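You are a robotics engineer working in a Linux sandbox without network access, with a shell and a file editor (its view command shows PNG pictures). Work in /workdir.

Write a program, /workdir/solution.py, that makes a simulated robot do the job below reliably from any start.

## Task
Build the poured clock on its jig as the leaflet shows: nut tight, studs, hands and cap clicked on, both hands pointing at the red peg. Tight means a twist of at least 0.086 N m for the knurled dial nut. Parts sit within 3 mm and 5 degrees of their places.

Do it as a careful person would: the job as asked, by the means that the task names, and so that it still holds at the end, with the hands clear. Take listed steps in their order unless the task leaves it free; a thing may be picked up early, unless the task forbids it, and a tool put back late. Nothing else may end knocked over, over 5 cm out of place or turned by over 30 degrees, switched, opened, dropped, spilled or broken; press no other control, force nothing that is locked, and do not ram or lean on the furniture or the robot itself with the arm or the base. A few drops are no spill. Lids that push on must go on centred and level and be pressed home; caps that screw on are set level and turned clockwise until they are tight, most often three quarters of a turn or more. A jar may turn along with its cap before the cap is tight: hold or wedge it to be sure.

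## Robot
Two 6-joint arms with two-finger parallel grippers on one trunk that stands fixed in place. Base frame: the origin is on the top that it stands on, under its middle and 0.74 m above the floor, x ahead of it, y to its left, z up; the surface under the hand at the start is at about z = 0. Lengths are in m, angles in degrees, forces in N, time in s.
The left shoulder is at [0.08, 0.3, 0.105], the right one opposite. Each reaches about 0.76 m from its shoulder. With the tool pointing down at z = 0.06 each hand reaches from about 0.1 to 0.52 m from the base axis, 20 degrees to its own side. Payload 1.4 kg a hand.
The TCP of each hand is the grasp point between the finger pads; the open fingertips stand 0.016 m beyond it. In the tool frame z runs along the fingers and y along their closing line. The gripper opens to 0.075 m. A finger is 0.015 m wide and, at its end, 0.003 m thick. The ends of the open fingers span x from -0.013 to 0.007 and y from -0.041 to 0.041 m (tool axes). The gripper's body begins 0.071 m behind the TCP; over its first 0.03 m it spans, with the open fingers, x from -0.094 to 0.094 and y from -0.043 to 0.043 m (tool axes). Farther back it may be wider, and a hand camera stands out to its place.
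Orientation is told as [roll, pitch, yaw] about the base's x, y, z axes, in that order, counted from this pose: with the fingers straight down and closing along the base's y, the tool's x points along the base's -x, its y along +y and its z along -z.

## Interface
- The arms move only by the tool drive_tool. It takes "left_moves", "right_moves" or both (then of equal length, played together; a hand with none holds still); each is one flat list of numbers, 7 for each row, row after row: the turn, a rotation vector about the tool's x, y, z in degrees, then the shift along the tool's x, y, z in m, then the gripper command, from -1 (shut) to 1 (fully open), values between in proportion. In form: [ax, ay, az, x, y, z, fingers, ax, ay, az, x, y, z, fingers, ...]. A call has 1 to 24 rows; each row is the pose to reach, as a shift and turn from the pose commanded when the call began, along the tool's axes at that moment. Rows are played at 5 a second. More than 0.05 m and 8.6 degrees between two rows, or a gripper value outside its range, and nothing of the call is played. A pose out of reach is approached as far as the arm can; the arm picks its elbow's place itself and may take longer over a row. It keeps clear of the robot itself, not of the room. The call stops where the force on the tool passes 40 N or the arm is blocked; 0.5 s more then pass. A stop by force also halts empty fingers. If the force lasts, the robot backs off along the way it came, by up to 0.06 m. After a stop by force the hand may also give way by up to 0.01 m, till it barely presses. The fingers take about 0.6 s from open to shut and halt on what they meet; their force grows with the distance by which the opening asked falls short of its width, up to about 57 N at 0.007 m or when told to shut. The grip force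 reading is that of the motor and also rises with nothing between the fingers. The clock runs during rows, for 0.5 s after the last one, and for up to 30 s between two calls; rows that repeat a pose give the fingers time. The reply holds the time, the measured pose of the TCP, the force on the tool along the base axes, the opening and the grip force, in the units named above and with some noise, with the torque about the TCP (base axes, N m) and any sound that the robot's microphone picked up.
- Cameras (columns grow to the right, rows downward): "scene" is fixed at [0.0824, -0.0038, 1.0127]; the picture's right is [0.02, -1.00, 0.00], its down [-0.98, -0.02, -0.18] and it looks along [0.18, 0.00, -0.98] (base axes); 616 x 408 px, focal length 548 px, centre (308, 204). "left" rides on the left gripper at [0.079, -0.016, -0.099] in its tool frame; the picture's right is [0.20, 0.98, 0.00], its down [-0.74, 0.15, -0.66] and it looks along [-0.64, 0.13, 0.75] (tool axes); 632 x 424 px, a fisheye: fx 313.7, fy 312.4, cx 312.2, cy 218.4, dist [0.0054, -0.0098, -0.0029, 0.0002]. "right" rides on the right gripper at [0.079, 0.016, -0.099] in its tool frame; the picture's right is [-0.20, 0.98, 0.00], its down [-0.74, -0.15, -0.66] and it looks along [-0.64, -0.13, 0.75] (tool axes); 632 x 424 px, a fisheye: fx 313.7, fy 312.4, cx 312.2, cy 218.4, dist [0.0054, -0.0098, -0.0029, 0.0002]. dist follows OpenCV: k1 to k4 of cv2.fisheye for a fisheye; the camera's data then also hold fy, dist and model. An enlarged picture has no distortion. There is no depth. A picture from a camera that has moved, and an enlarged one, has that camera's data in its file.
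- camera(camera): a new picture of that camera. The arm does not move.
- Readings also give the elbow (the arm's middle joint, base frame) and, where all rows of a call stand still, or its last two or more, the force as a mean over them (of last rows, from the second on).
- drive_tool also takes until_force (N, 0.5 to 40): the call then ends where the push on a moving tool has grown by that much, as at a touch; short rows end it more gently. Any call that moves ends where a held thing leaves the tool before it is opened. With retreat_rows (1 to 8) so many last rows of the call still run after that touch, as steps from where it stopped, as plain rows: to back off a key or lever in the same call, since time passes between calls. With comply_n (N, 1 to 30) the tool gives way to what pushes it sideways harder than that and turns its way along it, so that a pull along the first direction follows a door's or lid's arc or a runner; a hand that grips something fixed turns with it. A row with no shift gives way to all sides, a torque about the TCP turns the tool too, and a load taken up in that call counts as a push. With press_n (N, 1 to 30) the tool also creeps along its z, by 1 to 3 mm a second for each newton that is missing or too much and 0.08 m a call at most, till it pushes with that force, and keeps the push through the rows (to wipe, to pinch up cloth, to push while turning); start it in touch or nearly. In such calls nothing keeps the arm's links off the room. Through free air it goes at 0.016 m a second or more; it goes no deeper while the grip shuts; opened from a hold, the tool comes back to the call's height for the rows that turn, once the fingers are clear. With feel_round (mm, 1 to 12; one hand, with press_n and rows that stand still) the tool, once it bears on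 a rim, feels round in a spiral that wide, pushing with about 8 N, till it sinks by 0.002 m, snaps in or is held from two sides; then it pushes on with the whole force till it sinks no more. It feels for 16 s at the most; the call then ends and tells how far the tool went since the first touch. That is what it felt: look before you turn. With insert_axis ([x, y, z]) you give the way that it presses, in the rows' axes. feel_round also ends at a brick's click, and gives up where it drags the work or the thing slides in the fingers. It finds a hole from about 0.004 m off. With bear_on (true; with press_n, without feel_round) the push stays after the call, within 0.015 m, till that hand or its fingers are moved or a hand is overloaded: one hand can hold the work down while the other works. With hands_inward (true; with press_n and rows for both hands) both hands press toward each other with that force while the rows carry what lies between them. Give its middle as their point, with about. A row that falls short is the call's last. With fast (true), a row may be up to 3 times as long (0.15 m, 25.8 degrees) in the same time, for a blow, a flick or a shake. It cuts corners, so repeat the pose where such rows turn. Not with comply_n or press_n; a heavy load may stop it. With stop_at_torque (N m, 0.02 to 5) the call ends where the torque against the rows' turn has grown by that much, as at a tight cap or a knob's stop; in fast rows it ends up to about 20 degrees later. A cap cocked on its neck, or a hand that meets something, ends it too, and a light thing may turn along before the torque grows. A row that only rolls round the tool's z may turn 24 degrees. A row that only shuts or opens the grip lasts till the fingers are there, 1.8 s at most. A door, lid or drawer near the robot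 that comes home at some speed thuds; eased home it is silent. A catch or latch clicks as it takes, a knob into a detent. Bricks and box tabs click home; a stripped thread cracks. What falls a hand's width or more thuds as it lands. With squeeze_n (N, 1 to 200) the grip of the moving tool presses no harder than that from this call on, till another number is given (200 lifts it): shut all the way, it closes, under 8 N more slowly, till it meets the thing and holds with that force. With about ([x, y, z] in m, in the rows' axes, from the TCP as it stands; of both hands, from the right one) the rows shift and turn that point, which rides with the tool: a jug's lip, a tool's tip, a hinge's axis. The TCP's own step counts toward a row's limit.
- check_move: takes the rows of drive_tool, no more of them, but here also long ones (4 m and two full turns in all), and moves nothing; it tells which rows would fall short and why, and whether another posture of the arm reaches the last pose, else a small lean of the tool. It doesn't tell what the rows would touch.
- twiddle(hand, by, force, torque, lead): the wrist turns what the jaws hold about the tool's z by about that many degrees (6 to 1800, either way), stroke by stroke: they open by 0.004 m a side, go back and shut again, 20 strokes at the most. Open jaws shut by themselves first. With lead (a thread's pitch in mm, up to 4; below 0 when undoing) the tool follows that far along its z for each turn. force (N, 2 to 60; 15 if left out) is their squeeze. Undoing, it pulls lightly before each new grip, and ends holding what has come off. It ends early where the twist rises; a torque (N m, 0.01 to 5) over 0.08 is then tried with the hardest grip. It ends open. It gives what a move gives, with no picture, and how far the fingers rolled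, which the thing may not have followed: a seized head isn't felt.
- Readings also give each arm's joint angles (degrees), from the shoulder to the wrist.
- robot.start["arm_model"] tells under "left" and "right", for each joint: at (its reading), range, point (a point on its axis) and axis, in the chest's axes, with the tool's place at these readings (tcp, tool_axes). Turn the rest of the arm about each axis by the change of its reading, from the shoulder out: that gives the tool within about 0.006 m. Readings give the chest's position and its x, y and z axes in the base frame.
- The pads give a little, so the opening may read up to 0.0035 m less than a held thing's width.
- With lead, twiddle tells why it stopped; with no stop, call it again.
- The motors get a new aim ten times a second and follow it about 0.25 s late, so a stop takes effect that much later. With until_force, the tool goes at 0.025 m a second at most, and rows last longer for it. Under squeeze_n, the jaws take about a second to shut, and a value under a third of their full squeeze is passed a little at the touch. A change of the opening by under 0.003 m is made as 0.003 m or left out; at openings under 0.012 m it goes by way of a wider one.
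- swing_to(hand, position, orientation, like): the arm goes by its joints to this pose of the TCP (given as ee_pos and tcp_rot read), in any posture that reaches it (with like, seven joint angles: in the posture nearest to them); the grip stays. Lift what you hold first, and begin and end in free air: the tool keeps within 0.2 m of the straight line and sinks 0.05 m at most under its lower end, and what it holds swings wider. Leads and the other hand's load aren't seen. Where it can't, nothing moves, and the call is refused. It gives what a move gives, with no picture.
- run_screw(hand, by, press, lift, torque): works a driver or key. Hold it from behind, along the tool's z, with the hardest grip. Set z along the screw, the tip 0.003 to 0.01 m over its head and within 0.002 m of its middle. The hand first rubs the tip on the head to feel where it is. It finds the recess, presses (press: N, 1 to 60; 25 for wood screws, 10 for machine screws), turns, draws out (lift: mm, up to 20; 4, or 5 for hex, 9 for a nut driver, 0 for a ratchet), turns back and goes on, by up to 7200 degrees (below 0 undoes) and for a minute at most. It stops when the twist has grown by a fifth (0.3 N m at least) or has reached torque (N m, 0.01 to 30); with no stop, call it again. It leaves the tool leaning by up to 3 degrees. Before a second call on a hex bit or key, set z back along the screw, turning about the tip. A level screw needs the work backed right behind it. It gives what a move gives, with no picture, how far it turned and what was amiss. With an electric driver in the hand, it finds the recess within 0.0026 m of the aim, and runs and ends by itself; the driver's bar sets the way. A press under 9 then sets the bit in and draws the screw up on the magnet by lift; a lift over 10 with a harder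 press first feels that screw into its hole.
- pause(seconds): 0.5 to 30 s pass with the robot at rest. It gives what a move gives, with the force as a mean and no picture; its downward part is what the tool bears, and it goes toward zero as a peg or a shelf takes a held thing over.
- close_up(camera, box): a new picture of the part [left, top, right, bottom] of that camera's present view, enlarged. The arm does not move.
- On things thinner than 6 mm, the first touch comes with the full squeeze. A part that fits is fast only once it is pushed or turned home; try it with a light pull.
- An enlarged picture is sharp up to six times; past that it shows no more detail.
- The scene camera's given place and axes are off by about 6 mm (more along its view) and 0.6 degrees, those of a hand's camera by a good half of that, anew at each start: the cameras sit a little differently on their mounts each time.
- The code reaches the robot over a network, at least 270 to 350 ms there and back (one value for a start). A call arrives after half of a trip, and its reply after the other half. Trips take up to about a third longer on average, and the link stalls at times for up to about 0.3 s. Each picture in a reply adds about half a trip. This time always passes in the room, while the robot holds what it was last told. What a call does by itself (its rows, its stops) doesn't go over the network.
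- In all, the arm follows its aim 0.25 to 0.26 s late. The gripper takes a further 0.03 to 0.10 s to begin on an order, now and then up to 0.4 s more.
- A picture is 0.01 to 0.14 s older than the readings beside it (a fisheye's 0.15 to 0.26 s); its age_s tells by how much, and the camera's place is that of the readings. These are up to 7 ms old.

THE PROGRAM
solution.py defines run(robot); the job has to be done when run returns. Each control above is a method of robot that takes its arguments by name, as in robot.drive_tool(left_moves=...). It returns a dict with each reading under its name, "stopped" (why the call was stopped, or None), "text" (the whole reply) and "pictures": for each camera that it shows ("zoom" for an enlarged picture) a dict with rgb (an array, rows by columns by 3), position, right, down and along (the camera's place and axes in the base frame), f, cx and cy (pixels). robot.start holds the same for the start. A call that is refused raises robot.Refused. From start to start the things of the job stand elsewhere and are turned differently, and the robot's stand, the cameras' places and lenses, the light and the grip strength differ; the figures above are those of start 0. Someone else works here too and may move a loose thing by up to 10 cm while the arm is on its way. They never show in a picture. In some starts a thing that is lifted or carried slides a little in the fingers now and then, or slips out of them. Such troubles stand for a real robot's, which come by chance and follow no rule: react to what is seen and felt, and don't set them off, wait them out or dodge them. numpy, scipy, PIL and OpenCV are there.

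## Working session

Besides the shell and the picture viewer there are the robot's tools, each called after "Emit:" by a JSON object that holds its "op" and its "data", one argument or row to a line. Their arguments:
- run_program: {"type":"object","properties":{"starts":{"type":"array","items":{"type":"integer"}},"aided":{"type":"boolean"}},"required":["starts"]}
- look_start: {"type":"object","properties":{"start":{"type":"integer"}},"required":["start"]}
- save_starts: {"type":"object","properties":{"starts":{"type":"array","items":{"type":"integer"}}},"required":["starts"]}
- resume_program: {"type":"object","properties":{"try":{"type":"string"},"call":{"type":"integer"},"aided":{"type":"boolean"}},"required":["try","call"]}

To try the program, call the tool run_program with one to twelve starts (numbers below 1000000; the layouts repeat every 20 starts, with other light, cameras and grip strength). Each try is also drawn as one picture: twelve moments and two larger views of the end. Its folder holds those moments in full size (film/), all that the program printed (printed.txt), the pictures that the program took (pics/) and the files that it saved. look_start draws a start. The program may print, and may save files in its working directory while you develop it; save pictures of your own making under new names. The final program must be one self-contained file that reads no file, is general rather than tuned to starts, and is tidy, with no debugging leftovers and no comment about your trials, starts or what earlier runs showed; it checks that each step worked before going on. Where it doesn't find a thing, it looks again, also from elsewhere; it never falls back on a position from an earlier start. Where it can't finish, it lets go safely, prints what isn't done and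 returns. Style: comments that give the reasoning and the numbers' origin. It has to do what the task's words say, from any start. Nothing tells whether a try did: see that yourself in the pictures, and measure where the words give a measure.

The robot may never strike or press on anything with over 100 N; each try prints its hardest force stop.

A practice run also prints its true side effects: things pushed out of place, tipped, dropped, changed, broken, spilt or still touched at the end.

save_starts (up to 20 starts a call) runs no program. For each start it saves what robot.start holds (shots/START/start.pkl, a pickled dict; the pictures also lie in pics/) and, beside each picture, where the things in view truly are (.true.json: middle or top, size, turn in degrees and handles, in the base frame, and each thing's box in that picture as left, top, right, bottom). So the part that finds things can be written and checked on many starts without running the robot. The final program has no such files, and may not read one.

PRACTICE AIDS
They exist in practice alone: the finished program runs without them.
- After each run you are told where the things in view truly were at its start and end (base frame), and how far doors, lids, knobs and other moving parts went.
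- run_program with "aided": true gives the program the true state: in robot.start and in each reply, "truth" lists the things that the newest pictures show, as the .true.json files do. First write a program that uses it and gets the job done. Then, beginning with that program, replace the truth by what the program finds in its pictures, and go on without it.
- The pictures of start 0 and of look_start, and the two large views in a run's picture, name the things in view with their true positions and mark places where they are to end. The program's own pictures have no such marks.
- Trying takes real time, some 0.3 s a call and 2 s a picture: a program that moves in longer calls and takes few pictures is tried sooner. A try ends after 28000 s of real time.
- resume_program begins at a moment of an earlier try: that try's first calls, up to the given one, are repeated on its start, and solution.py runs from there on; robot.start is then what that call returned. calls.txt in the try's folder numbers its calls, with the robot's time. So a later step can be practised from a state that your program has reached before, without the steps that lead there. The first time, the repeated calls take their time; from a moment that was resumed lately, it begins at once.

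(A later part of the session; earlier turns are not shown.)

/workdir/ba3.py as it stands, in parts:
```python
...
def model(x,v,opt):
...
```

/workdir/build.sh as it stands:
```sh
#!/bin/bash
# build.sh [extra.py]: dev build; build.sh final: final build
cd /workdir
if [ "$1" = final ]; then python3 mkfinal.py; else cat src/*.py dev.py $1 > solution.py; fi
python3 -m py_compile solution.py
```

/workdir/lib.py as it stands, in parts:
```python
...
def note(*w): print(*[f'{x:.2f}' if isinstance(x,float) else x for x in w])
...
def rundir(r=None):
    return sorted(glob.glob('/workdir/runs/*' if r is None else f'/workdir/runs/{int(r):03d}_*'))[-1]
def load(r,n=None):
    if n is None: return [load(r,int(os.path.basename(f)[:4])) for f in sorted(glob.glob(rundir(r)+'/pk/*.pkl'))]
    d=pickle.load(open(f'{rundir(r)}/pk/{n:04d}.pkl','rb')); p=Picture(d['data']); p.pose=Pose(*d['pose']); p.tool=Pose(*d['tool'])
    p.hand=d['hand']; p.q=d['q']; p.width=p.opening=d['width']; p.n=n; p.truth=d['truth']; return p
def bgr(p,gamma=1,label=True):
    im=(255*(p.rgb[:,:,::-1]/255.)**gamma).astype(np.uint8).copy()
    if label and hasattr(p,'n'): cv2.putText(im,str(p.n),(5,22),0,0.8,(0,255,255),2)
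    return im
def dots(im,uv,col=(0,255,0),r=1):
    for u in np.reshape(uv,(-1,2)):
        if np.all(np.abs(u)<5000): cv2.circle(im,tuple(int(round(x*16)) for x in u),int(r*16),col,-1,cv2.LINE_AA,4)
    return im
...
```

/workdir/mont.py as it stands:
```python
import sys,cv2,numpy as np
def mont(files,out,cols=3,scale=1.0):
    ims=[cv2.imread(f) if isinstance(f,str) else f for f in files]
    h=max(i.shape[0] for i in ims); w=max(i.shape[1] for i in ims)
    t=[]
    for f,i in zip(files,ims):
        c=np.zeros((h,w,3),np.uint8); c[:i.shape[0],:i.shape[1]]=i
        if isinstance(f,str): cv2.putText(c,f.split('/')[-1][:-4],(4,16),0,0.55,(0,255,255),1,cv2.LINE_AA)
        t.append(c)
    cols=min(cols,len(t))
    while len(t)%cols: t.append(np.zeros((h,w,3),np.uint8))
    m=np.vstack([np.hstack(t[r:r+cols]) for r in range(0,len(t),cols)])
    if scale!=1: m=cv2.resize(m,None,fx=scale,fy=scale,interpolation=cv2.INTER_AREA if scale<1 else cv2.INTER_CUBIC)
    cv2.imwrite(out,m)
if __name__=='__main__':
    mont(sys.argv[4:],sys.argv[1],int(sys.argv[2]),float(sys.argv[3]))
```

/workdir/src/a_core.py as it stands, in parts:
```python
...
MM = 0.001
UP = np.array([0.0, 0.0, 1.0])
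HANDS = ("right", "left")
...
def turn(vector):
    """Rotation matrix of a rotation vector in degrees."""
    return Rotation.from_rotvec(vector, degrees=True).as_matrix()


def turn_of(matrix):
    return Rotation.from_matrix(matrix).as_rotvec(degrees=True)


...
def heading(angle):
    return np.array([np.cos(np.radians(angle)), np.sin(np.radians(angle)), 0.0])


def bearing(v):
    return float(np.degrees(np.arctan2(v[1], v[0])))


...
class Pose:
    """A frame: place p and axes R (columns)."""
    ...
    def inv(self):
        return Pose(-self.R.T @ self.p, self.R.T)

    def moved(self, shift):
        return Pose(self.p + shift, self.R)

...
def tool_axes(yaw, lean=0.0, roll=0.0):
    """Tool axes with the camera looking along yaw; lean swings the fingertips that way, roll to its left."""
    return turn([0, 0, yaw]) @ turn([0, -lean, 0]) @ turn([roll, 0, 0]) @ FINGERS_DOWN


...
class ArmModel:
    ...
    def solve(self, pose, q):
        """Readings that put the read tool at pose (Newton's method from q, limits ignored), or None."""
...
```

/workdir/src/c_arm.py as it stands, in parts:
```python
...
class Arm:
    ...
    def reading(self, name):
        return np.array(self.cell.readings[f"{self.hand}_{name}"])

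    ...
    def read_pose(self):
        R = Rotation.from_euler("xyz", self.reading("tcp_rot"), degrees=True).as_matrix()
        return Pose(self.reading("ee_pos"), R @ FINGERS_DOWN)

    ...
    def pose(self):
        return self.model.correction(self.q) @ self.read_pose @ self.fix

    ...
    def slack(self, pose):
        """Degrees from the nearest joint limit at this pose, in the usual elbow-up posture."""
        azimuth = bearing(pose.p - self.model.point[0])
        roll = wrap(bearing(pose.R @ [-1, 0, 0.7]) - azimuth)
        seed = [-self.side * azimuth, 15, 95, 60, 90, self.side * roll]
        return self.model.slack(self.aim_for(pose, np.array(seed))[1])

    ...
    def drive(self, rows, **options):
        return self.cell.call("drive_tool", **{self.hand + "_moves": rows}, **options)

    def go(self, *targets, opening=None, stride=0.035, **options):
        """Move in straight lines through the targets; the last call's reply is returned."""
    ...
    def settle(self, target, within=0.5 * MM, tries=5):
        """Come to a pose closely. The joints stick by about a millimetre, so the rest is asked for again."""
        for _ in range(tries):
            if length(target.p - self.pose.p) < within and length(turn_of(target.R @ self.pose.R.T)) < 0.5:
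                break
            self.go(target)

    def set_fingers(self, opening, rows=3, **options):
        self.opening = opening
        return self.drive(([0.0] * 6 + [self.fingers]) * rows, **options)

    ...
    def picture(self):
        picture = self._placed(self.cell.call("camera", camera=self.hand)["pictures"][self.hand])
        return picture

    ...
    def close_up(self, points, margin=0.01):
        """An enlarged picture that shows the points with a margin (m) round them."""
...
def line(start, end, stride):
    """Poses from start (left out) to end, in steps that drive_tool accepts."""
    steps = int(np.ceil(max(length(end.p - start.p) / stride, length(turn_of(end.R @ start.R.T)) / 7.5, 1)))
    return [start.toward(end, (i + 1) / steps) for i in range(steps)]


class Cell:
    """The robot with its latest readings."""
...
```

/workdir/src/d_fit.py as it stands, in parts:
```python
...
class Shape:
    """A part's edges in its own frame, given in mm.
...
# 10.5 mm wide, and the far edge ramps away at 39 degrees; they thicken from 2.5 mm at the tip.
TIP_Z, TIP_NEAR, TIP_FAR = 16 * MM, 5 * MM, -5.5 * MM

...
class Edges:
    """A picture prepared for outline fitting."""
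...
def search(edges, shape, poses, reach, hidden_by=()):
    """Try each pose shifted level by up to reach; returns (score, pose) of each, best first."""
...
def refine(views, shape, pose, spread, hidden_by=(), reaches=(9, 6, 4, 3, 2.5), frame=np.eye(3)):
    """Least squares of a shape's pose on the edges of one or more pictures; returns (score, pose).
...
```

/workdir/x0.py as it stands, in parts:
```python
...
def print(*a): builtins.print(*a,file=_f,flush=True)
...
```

View /workdir/v/a.png

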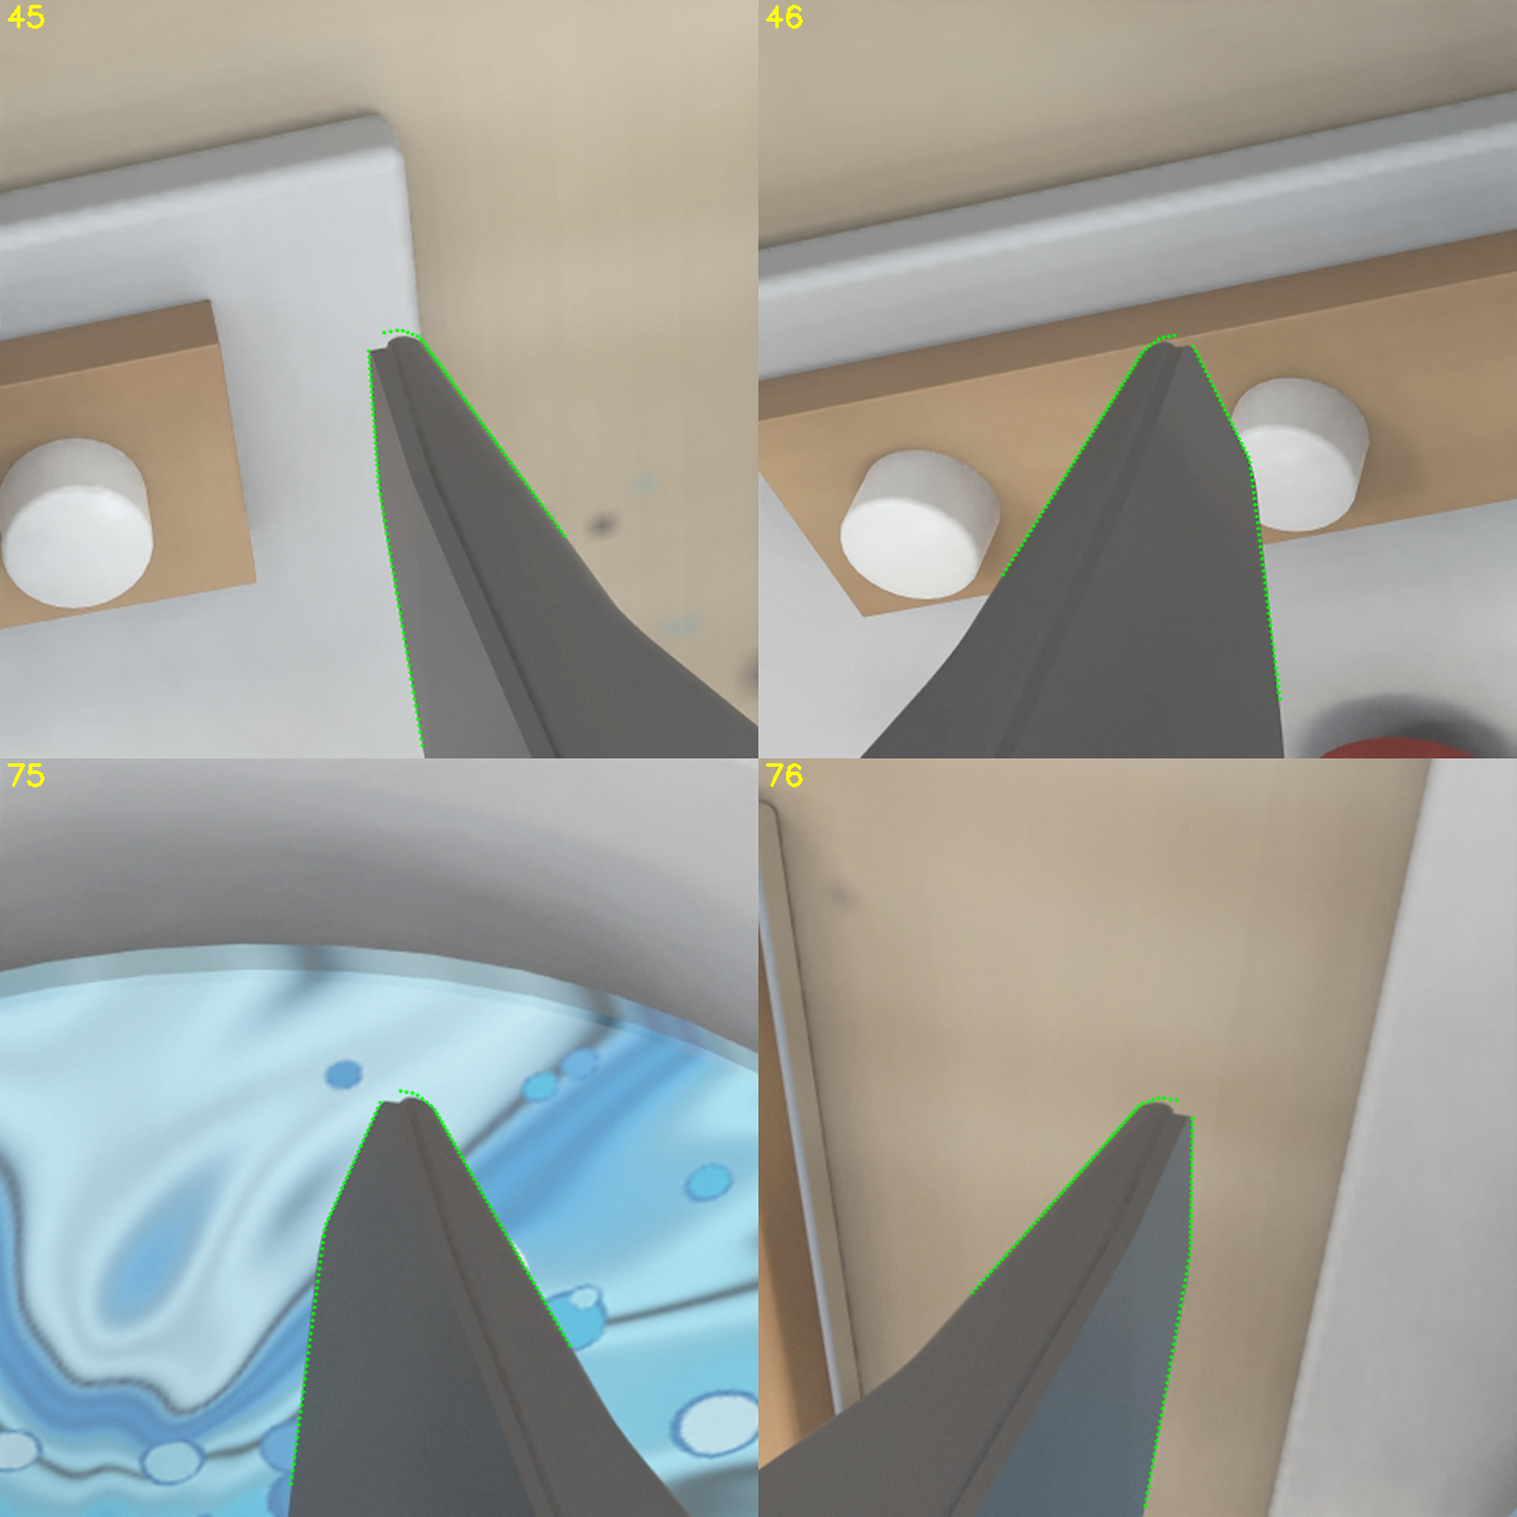

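```bash
cd /workdir && cat > src/e_parts.py <<'EOF'


# ---------------------------------------------------------------- the parts (mm, measured in close-ups)

def oblong(x0, x1, y0, y1):
    return [(x0, y0), (x1, y0), (x1, y1), (x0, y1)]


# The outline of the two fingers, fully open: the tip's far edge on the inner face, and the outer edge on the camera's side.
FINGER = Shape(spacing=0.4, lines=[
    [(x, side * (37.5 + out), z) for x, out, z in points] for side in (1, -1) for points in (
        [(5.6, 0, 15.7), (-4.4, 0, 16), (-15.7, 0, 4.6)],
        [(6, 1.2, 16), (6, 2.1, 16.1), (6, 2.8, 15.2), (6, 5.3, 1), (6, 6.4, -5)])])

# Every part's frame has its origin on its axis, at its underside.
STUD_HOLES = [(60, 0), (0, 60), (-60, 0), (0, -60)]
PEG_RADIUS = 79.5
FACE = Shape([(0, 0, 90, 0, 5)], rings=[(x, y, radius, 5) for x, y in [(0, 0), (PEG_RADIUS, 0)] + STUD_HOLES
                                        for radius in (4.4, 7.4)])
MOVEMENT = Shape([(0, 0, 4, 15.5, 33.5), (0, 0, 2.75, 33.5, 41), (0, 0, 1.85, 41, 48.6), (0, 0, 1, 48.6, 54.5)],
                 [(oblong(-28, 28, -28, 28), 0, 15.5)])
JIG = Shape([(x, y, 7.8, 16, 36) for x in (50.3, -50.3) for y in (50.3, -50.3)] + [(PEG_RADIUS, 0, 2.9, 16, 41)],
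            [(oblong(-90, 90, -75, 75), 0, 16)]
            + [(oblong(-33, 33, *sorted((29 * s, 33 * s))), 16, 24) for s in (1, -1)]
            + [(oblong(*sorted((29 * t, 33 * t)), *sorted((14 * s, 29 * s))), 16, 24) for s in (1, -1) for t in (1, -1)],
            spacing=2)
WASHER = Shape([(0, 0, 14, 0, 4)], rings=[(0, 0, 4.55, 4)], spacing=0.7)
NUT = Shape([(0, 0, 10.8, 0, 8)], rings=[(0, 0, 4.35, 8)], spacing=0.7)
CAP = Shape([(0, 0, 6.05, 0, 8)], spacing=0.5)
STUD = Shape([(0, 0, 7, 0, 7.6), (0, 0, 4, -5, 0)], spacing=0.5)
HOUR = Shape([(0, 0, 7.5, 0, 8)], [([(6.5, -3), (31, -5.35), (44.3, 0), (31, 5.35), (6.5, 3)], 2, 3.6)], [(0, 0, 2.9, 8)], spacing=0.7)
MINUTE = Shape([(0, 0, 7.5, 0, 8)], [([(6.5, -2.9), (47, -3.9), (66.5, 0), (47, 3.9), (6.5, 2.9)], 2, 3.6)], [(0, 0, 1.95, 8)], spacing=0.7)
EOF
sed -i 's/TIP_Z, TIP_NEAR, TIP_FAR = 16 \* MM, 5 \* MM, -5.5 \* MM/TIP_Z, TIP_NEAR, TIP_FAR = 16 * MM, 6 * MM, -4.4 * MM/' src/d_fit.py
cat > ecommon.py <<'EOF'
def setup(robot):
    c=Cell(robot); E=_pk.load(open('/workdir/err6.pkl','rb'))
    for h in HANDS:
        a=c.arms[h]; a.model.errors=E[h]
        V=[Edges(a.close_up(a.pose@[0,s*.0385,.01],.014)) for s in(1,-1)]
        sc,P=refine(V,FINGER,a.pose,[.1,.1,.1,3,3,3],reaches=(30,20,14,9,6,4,3,2.5))
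        a.fix=a.pose.inv()@P; note(h,'fix',sc,a.fix.p*1000,turn_of(a.fix.R))
    return c,c.arms['right'],c.arms['left']
EOF
cat > e4.py <<'EOF'
exec(open('/workdir/ecommon.py').read())
def run(robot):
    c,R,L=setup(robot)
    face=Pose([.3085,.2282,.031],turn([0,0,-8.8]))
    lean,d=35,2.6*MM
    def grip(face,k,s,w):
        a=bearing(face.R[:,0])+90*k; Rt=tool_axes(a+90*s,lean); t=np.tan(np.radians(lean))
        mid=face.p+heading(a)*(.062+w/2)+UP*(.005-d)-heading(a+90*s)*d*(1/t-t)/2
        return Pose(mid-Rt@[.006,0,.016],Rt)
    jig=Pose([.313,-.0023,.036])
    for k in range(4):
        for s in(1,-1): note(k,s,L.slack(grip(face,k,s,.03)),L.slack(grip(jig,k,s,.03)),L.slack(grip(jig,k,s,.03).moved(UP*.04)))
    k,s=3,1
    G=grip(face,k,s,.031)
    L.go(G.moved(UP*.06),opening=.031)
    e=Edges(L.close_up(face@np.array([[0,-.09,0],[0,0,0],[.06,0,0],[-.06,0,0]]),.012))
    face=search(e,FACE,[face],.004)[0][1]
    sc,face=refine([e],FACE,face,[.2,.2,2,3,3,1]); note(sc,face.p*1000,turn_of(face.R))
    G=grip(face,k,s,.031)
    L.go(G.moved(UP*.007)); L.settle(G.moved(UP*.007))
    e=Edges(L.close_up(face@np.array([[0,-.09,0],[0,-.06,0]]),.014))
    sc,face=refine([e],FACE,face,[0,0,0,2,2,.2],reaches=(14,9,6,4,3)); note(sc,face.p*1000,turn_of(face.R))
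    G=grip(face,k,s,.031)
    L.settle(G.moved(UP*.005)); note('miss',(L.pose.p-G.p)*1000)
    L.go(G.moved(-UP*.002),stride=.002); note('miss',(L.pose.p-G.p)*1000)
    L.close_up(face@np.array([[0,-.09,0],[0,-.06,0]]),.014)
    L.set_fingers(0,8,squeeze_n=25); note('miss',(L.pose.p-G.p)*1000)
    L.close_up(face@np.array([[0,-.09,0],[0,-.06,0]]),.014)
    L.go(L.pose.moved(UP*.01),stride=.003)
    L.close_up(face@np.array([[0,-.09,0.01],[0,-.06,0.01]]),.014)
    L.go(L.pose.moved(UP*.03),stride=.005)
    L.picture()
    L.go(L.pose.moved(-UP*.038),stride=.005)
EOF
./build.sh e4.py
```

```text
(no output)
```

Emit:
{"op": "run_program", "data": {
  "starts": [6],
  "aided": true
}}

```text
start 6: the program ran to its end; ended at 27 s after 23 calls; force stops 0; side effects: ck dial is still touched; picture: runs/008_start6/film.png
truly, at the start (base frame, m): clock jig middle [0.312, -0.003, 0.023], turned -90.0 degrees; clock movement middle [0.369, -0.418, 0.027], turned -15.0 degrees; rubber washer middle [0.307, -0.253, 0.018], turned -90.0 degrees; poured clock face middle [0.308, 0.227, 0.034], turned -99.0 degrees; knurled dial nut middle [0.252, -0.338, 0.013], turned -90.0 degrees; hour stud middle [0.247, -0.158, 0.02], turned -90.0 degrees; hour stud middle [0.247, -0.2, 0.02], turned -90.0 degrees; hour stud middle [0.247, -0.242, 0.02], turned -90.0 degrees; hour stud middle [0.247, -0.284, 0.02], turned -90.0 degrees; short hour hand middle [0.391, -0.253, 0.02], turned -90.0 degrees; long minute hand middle [0.377, -0.308, 0.02], turned -90.0 degrees; centre cap middle [0.291, -0.302, 0.014], turned 52.0 degrees; clock parts board middle [0.327, -0.253, 0.011], turned -90.0 degrees; clock face board middle [0.308, 0.227, 0.016], turned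 -99.0 degrees; purple t-shirt middle [0.568, 0.397, 0.035], its own corners (two of the hem, then the upper outer ends) [[0.649, 0.392, 0.002], [0.573, 0.374, 0.001], [0.552, 0.495, 0.001], [0.629, 0.324, 0.003]], the middle of its top edge [0.476, 0.45, 0.002], 17% lying open; pair of blue shorts middle [0.583, -0.434, 0.034], its own corners (two of the hem, then the upper outer ends) [[0.629, -0.444, 0.001], [0.62, -0.315, 0.001], [0.516, -0.316, 0.006], [0.49, -0.464, 0.002]], the middle of its top edge [0.563, -0.358, 0.001], 18% lying open
truly, at the end (base frame, m): clock jig middle [0.312, -0.003, 0.023], turned -90.0 degrees; clock movement middle [0.369, -0.418, 0.027], turned -15.0 degrees; rubber washer middle [0.307, -0.253, 0.018], turned -90.0 degrees; poured clock face middle [0.308, 0.227, 0.034], turned -99.0 degrees; knurled dial nut middle [0.252, -0.338, 0.013], turned -90.0 degrees; hour stud middle [0.247, -0.158, 0.02], turned -90.0 degrees; hour stud middle [0.247, -0.2, 0.02], turned -90.0 degrees; hour stud middle [0.247, -0.242, 0.02], turned -90.0 degrees; hour stud middle [0.247, -0.284, 0.02], turned -90.0 degrees; short hour hand middle [0.391, -0.253, 0.02], turned -90.0 degrees; long minute hand middle [0.377, -0.308, 0.02], turned -90.0 degrees; centre cap middle [0.291, -0.302, 0.014], turned 52.0 degrees; clock face board middle [0.308, 0.227, 0.016], turned -99.0 degrees; clock parts board middle [0.327, -0.253, 0.011], turned -90.0 degrees; pair of blue shorts middle [0.583, -0.434, 0.034], its own corners (two of the hem, then the upper outer ends) [[0.629, -0.444, 0.001], [0.62, -0.315, 0.001], [0.516, -0.316, 0.006], [0.49, -0.464, 0.002]], the middle of its top edge [0.563, -0.358, 0.001], 18% lying open; clock leaflet middle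 [0.566, 0.002, 0.133], turned -85.0 degrees
```

```bash
cd /workdir && cat > sh.py <<'EOF'
import sys
from lib import *
# sh.py run cols scale n... : montage of pictures (all if none; negative = last n)
r=None if sys.argv[1]=='-' else sys.argv[1]; ns=[int(x) for x in sys.argv[4:]]
allns=[int(os.path.basename(f)[:4]) for f in sorted(glob.glob(rundir(r)+'/pk/*.pkl'))]
if not ns: ns=allns
elif ns[0]<0: ns=allns[ns[0]:]
elif len(ns)==3 and ns[1]==0: ns=[n for n in allns if ns[0]<=n<=ns[2]]
ims=[]
for n in ns:
    im=bgr(load(r,n),.8); f=f'{rundir(r)}/pk/{n:04d}.ov'
    if os.path.exists(f) and not os.environ.get('NOOV'):
        for i,uv in enumerate(pickle.load(open(f,'rb'))): dots(im,uv,[(0,255,0),(255,0,255),(0,128,255),(255,255,0)][i%4])
    ims.append(im)
mont(ims,'v/a.png',int(sys.argv[2]),float(sys.argv[3])); print(ns)
EOF
cat runs/008*/dbg.txt runs/008*/calls.log; python3 sh.py - 3 0.9 -6
```

```text
[2] right fix 0.90 [-0.81  1.09  0.22] [ 0.08 -0.01 -0.05]
[4] left fix 0.93 [ 0.51  0.57 -1.33] [-0.07 -0.    0.05]
[4] 0 1 8.18 -inf -inf
[4] 0 -1 21.90 49.15 40.52
[4] 1 1 -55.87 -31.52 -31.59
[4] 1 -1 30.37 52.63 47.09
[4] 2 1 16.18 51.14 53.40
[4] 2 -1 -5.63 -40.68 -40.58
[4] 3 1 35.24 40.53 32.01
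[4] 3 -1 -46.06 -inf -inf
[6] 0.85 [308.67 228.65  31.2 ] [ 0.07 -0.01 -8.59]
[13] 0.71 [309.05 228.13  31.02] [ 0.07 -0.01 -8.59]
[14] miss [0.11 0.14 5.15]
[15] miss [ 1.01 -0.75 -0.28]
[17] miss [ 1.42 -1.03 -0.71]
1 close_up {'camera': 'right', 'box': [337, 139, 427, 229]} t=None wall=0.7 stopped=None 
2 close_up {'camera': 'right', 'box': [175, 166, 265, 256]} t=None wall=0.7 stopped=None 
3 close_up {'camera': 'left', 'box': [337, 161, 427, 251]} t=None wall=0.8 stopped=None 
4 close_up {'camera': 'left', 'box': [170, 134, 260, 224]} t=None wall=0.7 stopped=None 
5 drive_tool {} l rows=6 last=[   4.54  -35.13    8.05  108.29 -148.92   19.29   -0.17] -> p=[289.23 152.89 110.16] z=[ 32.09  -5.01 -47.21] F=[ 2.8 -2.2  2. ] T=[ 0.02  0.06 -0.06] w=30.8 gf=0.0 t=4.6 wall=0.7 stopped=None 
6 close_up {'camera': 'left', 'box': [272, 0, 528, 255]} t=None wall=0.8 stopped=None 
7 drive_tool {} l rows=2 last=[-0.16 -0.47 -0.48 28.41  1.23 45.01 -0.17] -> p=[292.05 151.89  58.24] z=[ 32.83  -5.14 -46.68] F=[0.8 0.1 3.3] T=[ 0.07  0.08 -0.04] w=30.8 gf=0.1 t=6.6 wall=0.4 stopped=None 
8 drive_tool {} l rows=1 last=[-0.19  0.44 -0.27  0.82  0.93  0.78 -0.17] -> p=[292.73 152.3   55.75] z=[ 32.42  -4.64 -47.02] F=[-3.1  2.5 -0.5] T=[-0.05 -0.02 -0.01] w=30.8 gf=0.0 t=7.7 wall=0.3 stopped=None 
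9 drive_tool {} l rows=1 last=[ 0.26 -0.14  0.24 -0.18  0.34 -1.67 -0.17] -> p=[293.2  152.38  57.11] z=[ 32.5   -4.69 -46.96] F=[ 0.4 -0.8 -2.2] T=[-0.02 -0.05 -0.01] w=30.8 gf=0.1 t=8.8 wall=0.3 stopped=None 
10 drive_tool {} l rows=1 last=[ 0.21 -0.04  0.32  1.03  0.22 -0.81 -0.17] -> p=[292.3  153.27  57.77] z=[ 32.61  -4.98 -46.85] F=[ 0.3 -0.6  0.8] T=[ 0.01  0.04 -0.03] w=30.8 gf=0.2 t=9.8 wall=0.3 stopped=None 
11 drive_tool {} l rows=1 last=[-0.06  0.15  0.07  0.62 -0.52  0.38 -0.17] -> p=[292.29 153.46  57.38] z=[ 32.54  -4.88 -46.91] F=[-1.   0.2  1.7] T=[0.04 0.04 0.03] w=30.8 gf=0.0 t=10.9 wall=0.3 stopped=None 
12 drive_tool {} l rows=1 last=[ 0.04  0.05  0.07  0.37 -0.73  0.07 -0.17] -> p=[291.91 153.3   56.71] z=[ 32.46  -4.88 -46.97] F=[ 0.3 -1.5  0.1] T=[ 0.01 -0.03  0.01] w=30.8 gf=0.1 t=12.0 wall=0.4 stopped=None 
13 close_up {'camera': 'left', 'box': [248, 96, 373, 221]} t=None wall=0.7 stopped=None 
14 drive_tool {} l rows=1 last=[ 0.02 -0.05 -0.09  0.58 -0.92  1.76 -0.17] -> p=[292.44 152.42  55.12] z=[ 32.37  -4.92 -47.03] F=[0.4 0.4 1.8] T=[0.04 0.03 0.02] w=30.8 gf=0.0 t=13.8 wall=0.4 stopped=None 
15 drive_tool {} l rows=4 last=[-0.03 -0.15 -0.16  4.24 -0.03  5.8  -0.17] -> p=[293.34 151.53  49.69] z=[ 32.77  -5.02 -46.74] F=[-0.9  0.6  5.1] T=[0.12 0.07 0.  ] w=30.8 gf=0.4 t=15.5 wall=0.6 stopped=None 
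16 close_up {'camera': 'left', 'box': [247, 107, 376, 235]} t=None wall=0.8 stopped=None 
17 drive_tool {'squeeze_n': 25} l rows=8 last=[ 0.  0.  0.  0.  0.  0. -1.] -> p=[293.75 151.24  49.25] z=[ 33.01  -5.09 -46.56] F=[0.3 0.4 4.6] T=[ 0.06  0.08 -0.01] w=24.6 gf=25.8 t=18.9 wall=1.2 stopped=None 
18 close_up {'camera': 'left', 'box': [248, 107, 377, 236]} t=None wall=0.9 stopped=None 
19 drive_tool {} l rows=4 last=[-0.   -0.    0.   -5.96 -0.21 -8.09 -1.  ] -> p=[291.94 151.72  56.08] z=[ 32.45  -4.97 -46.97] F=[-0.1  0.  -3.5] T=[-0.08 -0.06  0.02] w=24.6 gf=24.8 t=21.2 wall=0.9 stopped=None 
20 close_up {'camera': 'left', 'box': [246, 116, 374, 244]} t=None wall=0.8 stopped=None 
21 drive_tool {} l rows=6 last=[  0.    -0.01   0.   -17.55  -0.6  -24.48  -1.  ] -> p=[291.66 151.79  86.35] z=[ 32.42  -5.12 -46.97] F=[-0.8  0.8 -3.3] T=[-0.1  -0.04  0.05] w=24.6 gf=24.8 t=23.8 wall=1.1 stopped=None 
22 camera {'camera': 'left'} t=None wall=0.8 stopped=None 
23 drive_tool {} l rows=8 last=[ 0.    0.01 -0.   22.24  0.84 31.03 -1.  ] -> p=[291.06 152.33  49.84] z=[ 32.28  -4.99 -47.08] F=[-0.6 -0.2  1.6] T=[0.04 0.01 0.02] w=24.6 gf=25.6 t=26.9 wall=1.1 stopped=None 
[6, 13, 16, 18, 20, 22]
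```

View /workdir/v/a.png

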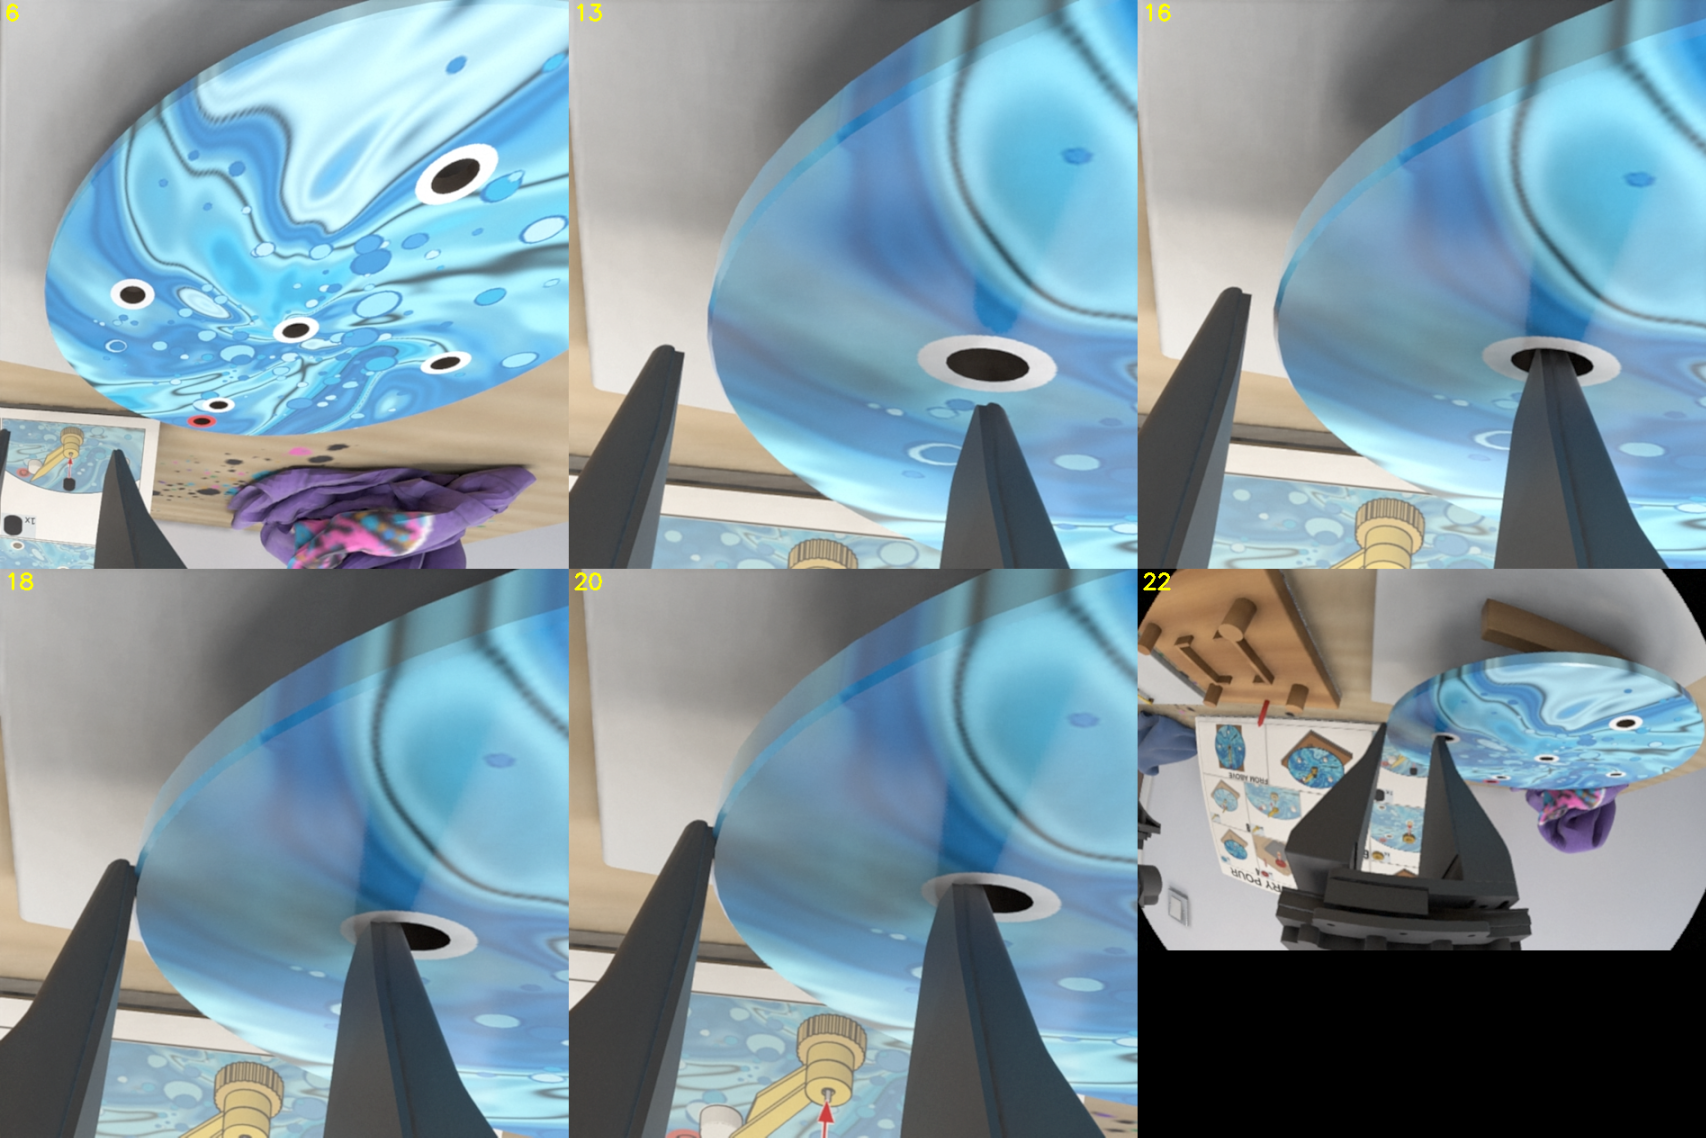

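```bash
cd /workdir
cat > e5.py <<'EOF'
def run(robot):
    c=Cell(robot); a=c.arms['right']; cmd=a.read_pose; rng=np.random.default_rng(0); D=[]
    def to(T,stride=.035,hold=0,tag=''):
        nonlocal cmd
        P=line(cmd,T,stride); rows=[]
        for p in P+[T]*hold:
            s=cmd.inv()@p; rows+=[*turn_of(s.R),*s.p,0.]
        a.drive([float(v) for v in rows]); cmd=T
        D.append((tag,a.model.solve(T,a.q),a.q,a.model.solve(a.read_pose,a.q),T.p,a.read_pose.p,a.reading('wrist_force')))
    for base in (Pose([.31,-.25,.09],tool_axes(0)),Pose([.31,0,.1],tool_axes(40))):
        to(base)
        for i in range(14): to(base.moved(rng.normal(size=3)*.004),tag='r')
        for i in range(8):
            T=base.moved(rng.normal(size=3)*.004); to(T.moved(UP*.02),tag='u'); to(T,stride=.004,tag='d')
        to(base,tag='b')
        for i in range(10): to(base.moved([0,.0004*(i+1),0]),tag='y')
        for i in range(10): to(base.moved([.0004*(i+1),.004,0]),tag='x')
        for i in range(3): to(cmd,hold=5,tag='h')
    _pk.dump(D,open('D.pkl','wb'))
EOF
./build.sh e5.py
```

```text
(no output)
```

Emit:
{"op": "run_program", "data": {
  "starts": [6,8]
}}

```text
start 6: the program ran to its end; ended at 145 s after 110 calls; force stops 0; side effects: none; picture: runs/009_start6/film.png
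truly, at the start (base frame, m): clock jig middle [0.312, -0.003, 0.023], turned -90.0 degrees; clock movement middle [0.369, -0.418, 0.027], turned -15.0 degrees; rubber washer middle [0.307, -0.253, 0.018], turned -90.0 degrees; poured clock face middle [0.308, 0.227, 0.034], turned -99.0 degrees; knurled dial nut middle [0.252, -0.338, 0.013], turned -90.0 degrees; hour stud middle [0.247, -0.158, 0.02], turned -90.0 degrees; hour stud middle [0.247, -0.2, 0.02], turned -90.0 degrees; hour stud middle [0.247, -0.242, 0.02], turned -90.0 degrees; hour stud middle [0.247, -0.284, 0.02], turned -90.0 degrees; short hour hand middle [0.391, -0.253, 0.02], turned -90.0 degrees; long minute hand middle [0.377, -0.308, 0.02], turned -90.0 degrees; centre cap middle [0.291, -0.302, 0.014], turned 52.0 degrees; clock parts board middle [0.327, -0.253, 0.011], turned -90.0 degrees; clock face board middle [0.308, 0.227, 0.016], turned -99.0 degrees; purple t-shirt middle [0.568, 0.397, 0.035], its own corners (two of the hem, then the upper outer ends) [[0.649, 0.392, 0.002], [0.573, 0.374, 0.001], [0.552, 0.495, 0.001], [0.629, 0.324, 0.003]], the middle of its top edge [0.476, 0.45, 0.002], 17% lying open; pair of blue shorts middle [0.583, -0.434, 0.034], its own corners (two of the hem, then the upper outer ends) [[0.629, -0.444, 0.001], [0.62, -0.315, 0.001], [0.516, -0.316, 0.006], [0.49, -0.464, 0.002]], the middle of its top edge [0.563, -0.358, 0.001], 18% lying open
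truly, at the end (base frame, m): clock jig middle [0.312, -0.003, 0.023], turned -90.0 degrees; clock movement middle [0.369, -0.418, 0.027], turned -15.0 degrees; rubber washer middle [0.307, -0.253, 0.018], turned -90.0 degrees; poured clock face middle [0.308, 0.227, 0.034], turned -99.0 degrees; knurled dial nut middle [0.252, -0.338, 0.013], turned -90.0 degrees; hour stud middle [0.247, -0.158, 0.02], turned -90.0 degrees; hour stud middle [0.247, -0.2, 0.02], turned -90.0 degrees; hour stud middle [0.247, -0.242, 0.02], turned -90.0 degrees; hour stud middle [0.247, -0.284, 0.02], turned -90.0 degrees; short hour hand middle [0.391, -0.253, 0.02], turned -90.0 degrees; long minute hand middle [0.377, -0.308, 0.02], turned -90.0 degrees; centre cap middle [0.291, -0.302, 0.014], turned 52.0 degrees; clock face board middle [0.308, 0.227, 0.016], turned -99.0 degrees; purple t-shirt middle [0.568, 0.397, 0.035], its own corners (two of the hem, then the upper outer ends) [[0.649, 0.392, 0.002], [0.573, 0.374, 0.001], [0.552, 0.495, 0.001], [0.629, 0.324, 0.003]], the middle of its top edge [0.476, 0.45, 0.002], 17% lying open; clock leaflet middle [0.566, 0.002, 0.133], turned -85.0 degrees; clock parts board middle [0.327, -0.253, 0.011], turned -90.0 degrees

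start 8: the program ran to its end; ended at 137 s after 110 calls; force stops 0; side effects: none; picture: runs/009_start8/film.png
truly, at the start (base frame, m): clock jig middle [0.312, -0.003, 0.023], turned -90.0 degrees; clock movement middle [0.366, -0.18, 0.036], turned 77.0 degrees; rubber washer middle [0.307, -0.253, 0.018], turned -90.0 degrees; poured clock face middle [0.307, 0.264, 0.034], turned -89.0 degrees; knurled dial nut middle [0.252, -0.338, 0.013], turned -90.0 degrees; hour stud middle [0.247, -0.158, 0.02], turned -90.0 degrees; hour stud middle [0.247, -0.2, 0.02], turned -90.0 degrees; hour stud middle [0.247, -0.242, 0.02], turned -90.0 degrees; hour stud middle [0.247, -0.284, 0.02], turned -90.0 degrees; short hour hand middle [0.391, -0.253, 0.02], turned -90.0 degrees; long minute hand middle [0.377, -0.308, 0.02], turned -90.0 degrees; centre cap middle [0.297, -0.359, 0.014], turned -122.0 degrees; clock face board middle [0.307, 0.264, 0.016], turned -89.0 degrees; clock parts board middle [0.327, -0.253, 0.011], turned -90.0 degrees; purple t-shirt middle [0.568, 0.397, 0.035], its own corners (two of the hem, then the upper outer ends) [[0.649, 0.392, 0.002], [0.573, 0.374, 0.001], [0.552, 0.495, 0.001], [0.629, 0.324, 0.003]], the middle of its top edge [0.476, 0.45, 0.002], 17% lying open; pair of blue shorts middle [0.583, -0.434, 0.034], its own corners (two of the hem, then the upper outer ends) [[0.629, -0.444, 0.001], [0.62, -0.315, 0.001], [0.516, -0.316, 0.006], [0.49, -0.464, 0.002]], the middle of its top edge [0.563, -0.358, 0.001], 18% lying open
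truly, at the end (base frame, m): clock jig middle [0.312, -0.003, 0.023], turned -90.0 degrees; clock movement middle [0.366, -0.18, 0.036], turned 77.0 degrees; rubber washer middle [0.307, -0.253, 0.018], turned -90.0 degrees; poured clock face middle [0.307, 0.264, 0.034], turned -89.0 degrees; knurled dial nut middle [0.252, -0.338, 0.013], turned -90.0 degrees; hour stud middle [0.247, -0.158, 0.02], turned -90.0 degrees; hour stud middle [0.247, -0.2, 0.02], turned -90.0 degrees; hour stud middle [0.247, -0.242, 0.02], turned -90.0 degrees; short hour hand middle [0.391, -0.253, 0.02], turned -90.0 degrees; long minute hand middle [0.377, -0.308, 0.02], turned -90.0 degrees; centre cap middle [0.297, -0.359, 0.014], turned -122.0 degrees; clock face board middle [0.307, 0.264, 0.016], turned -89.0 degrees; purple t-shirt middle [0.568, 0.397, 0.035], its own corners (two of the hem, then the upper outer ends) [[0.649, 0.392, 0.002], [0.573, 0.374, 0.001], [0.552, 0.495, 0.001], [0.629, 0.324, 0.003]], the middle of its top edge [0.476, 0.45, 0.002], 17% lying open; clock parts board middle [0.327, -0.253, 0.011], turned -90.0 degrees; clock leaflet middle [0.593, -0.052, 0.133], turned -91.0 degrees
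```

```bash
cd /workdir && cat > t4.py <<'EOF'
from lib import *
import matplotlib; matplotlib.use('Agg'); import matplotlib.pyplot as plt
fig,ax=plt.subplots(4,6,figsize=(20,12))
for r,s in enumerate((6,8)):
    D=pickle.load(open(f'runs/009_start{s}/D.pkl','rb'))
    tag=np.array([d[0] for d in D]); qc,q,qr,pc,pr=[np.array([d[i] for d in D]) for i in range(1,6)]
    for j in range(6):
        dq=np.diff(qc[:,j]); lag=(qr-qc)[1:,j]
        for t,cn in zip('rudxyh','kgrbcm'):
            m=tag[1:]==t; ax[2*r,j].plot(np.clip(dq[m],-3,3),lag[m],cn+'.')
        ax[2*r,j].grid()
    for j in range(3): ax[2*r+1,2*j].plot((pr-pc)[:55,j]*1000,'.-'); ax[2*r+1,2*j+1].plot((pr-pc)[55:,j]*1000,'.-'); ax[2*r+1,2*j].grid(); ax[2*r+1,2*j+1].grid()
    print(np.std(q-qr,0))
plt.tight_layout(); plt.savefig('v/a.png',dpi=80)
EOF
python3 t4.py
```

```text
Traceback (most recent call last):
  File "/workdir/t4.py", line 2, in <module>
    import matplotlib; matplotlib.use('Agg'); import matplotlib.pyplot as plt
    ^^^^^^^^^^^^^^^^^
ModuleNotFoundError: No module named 'matplotlib'
```

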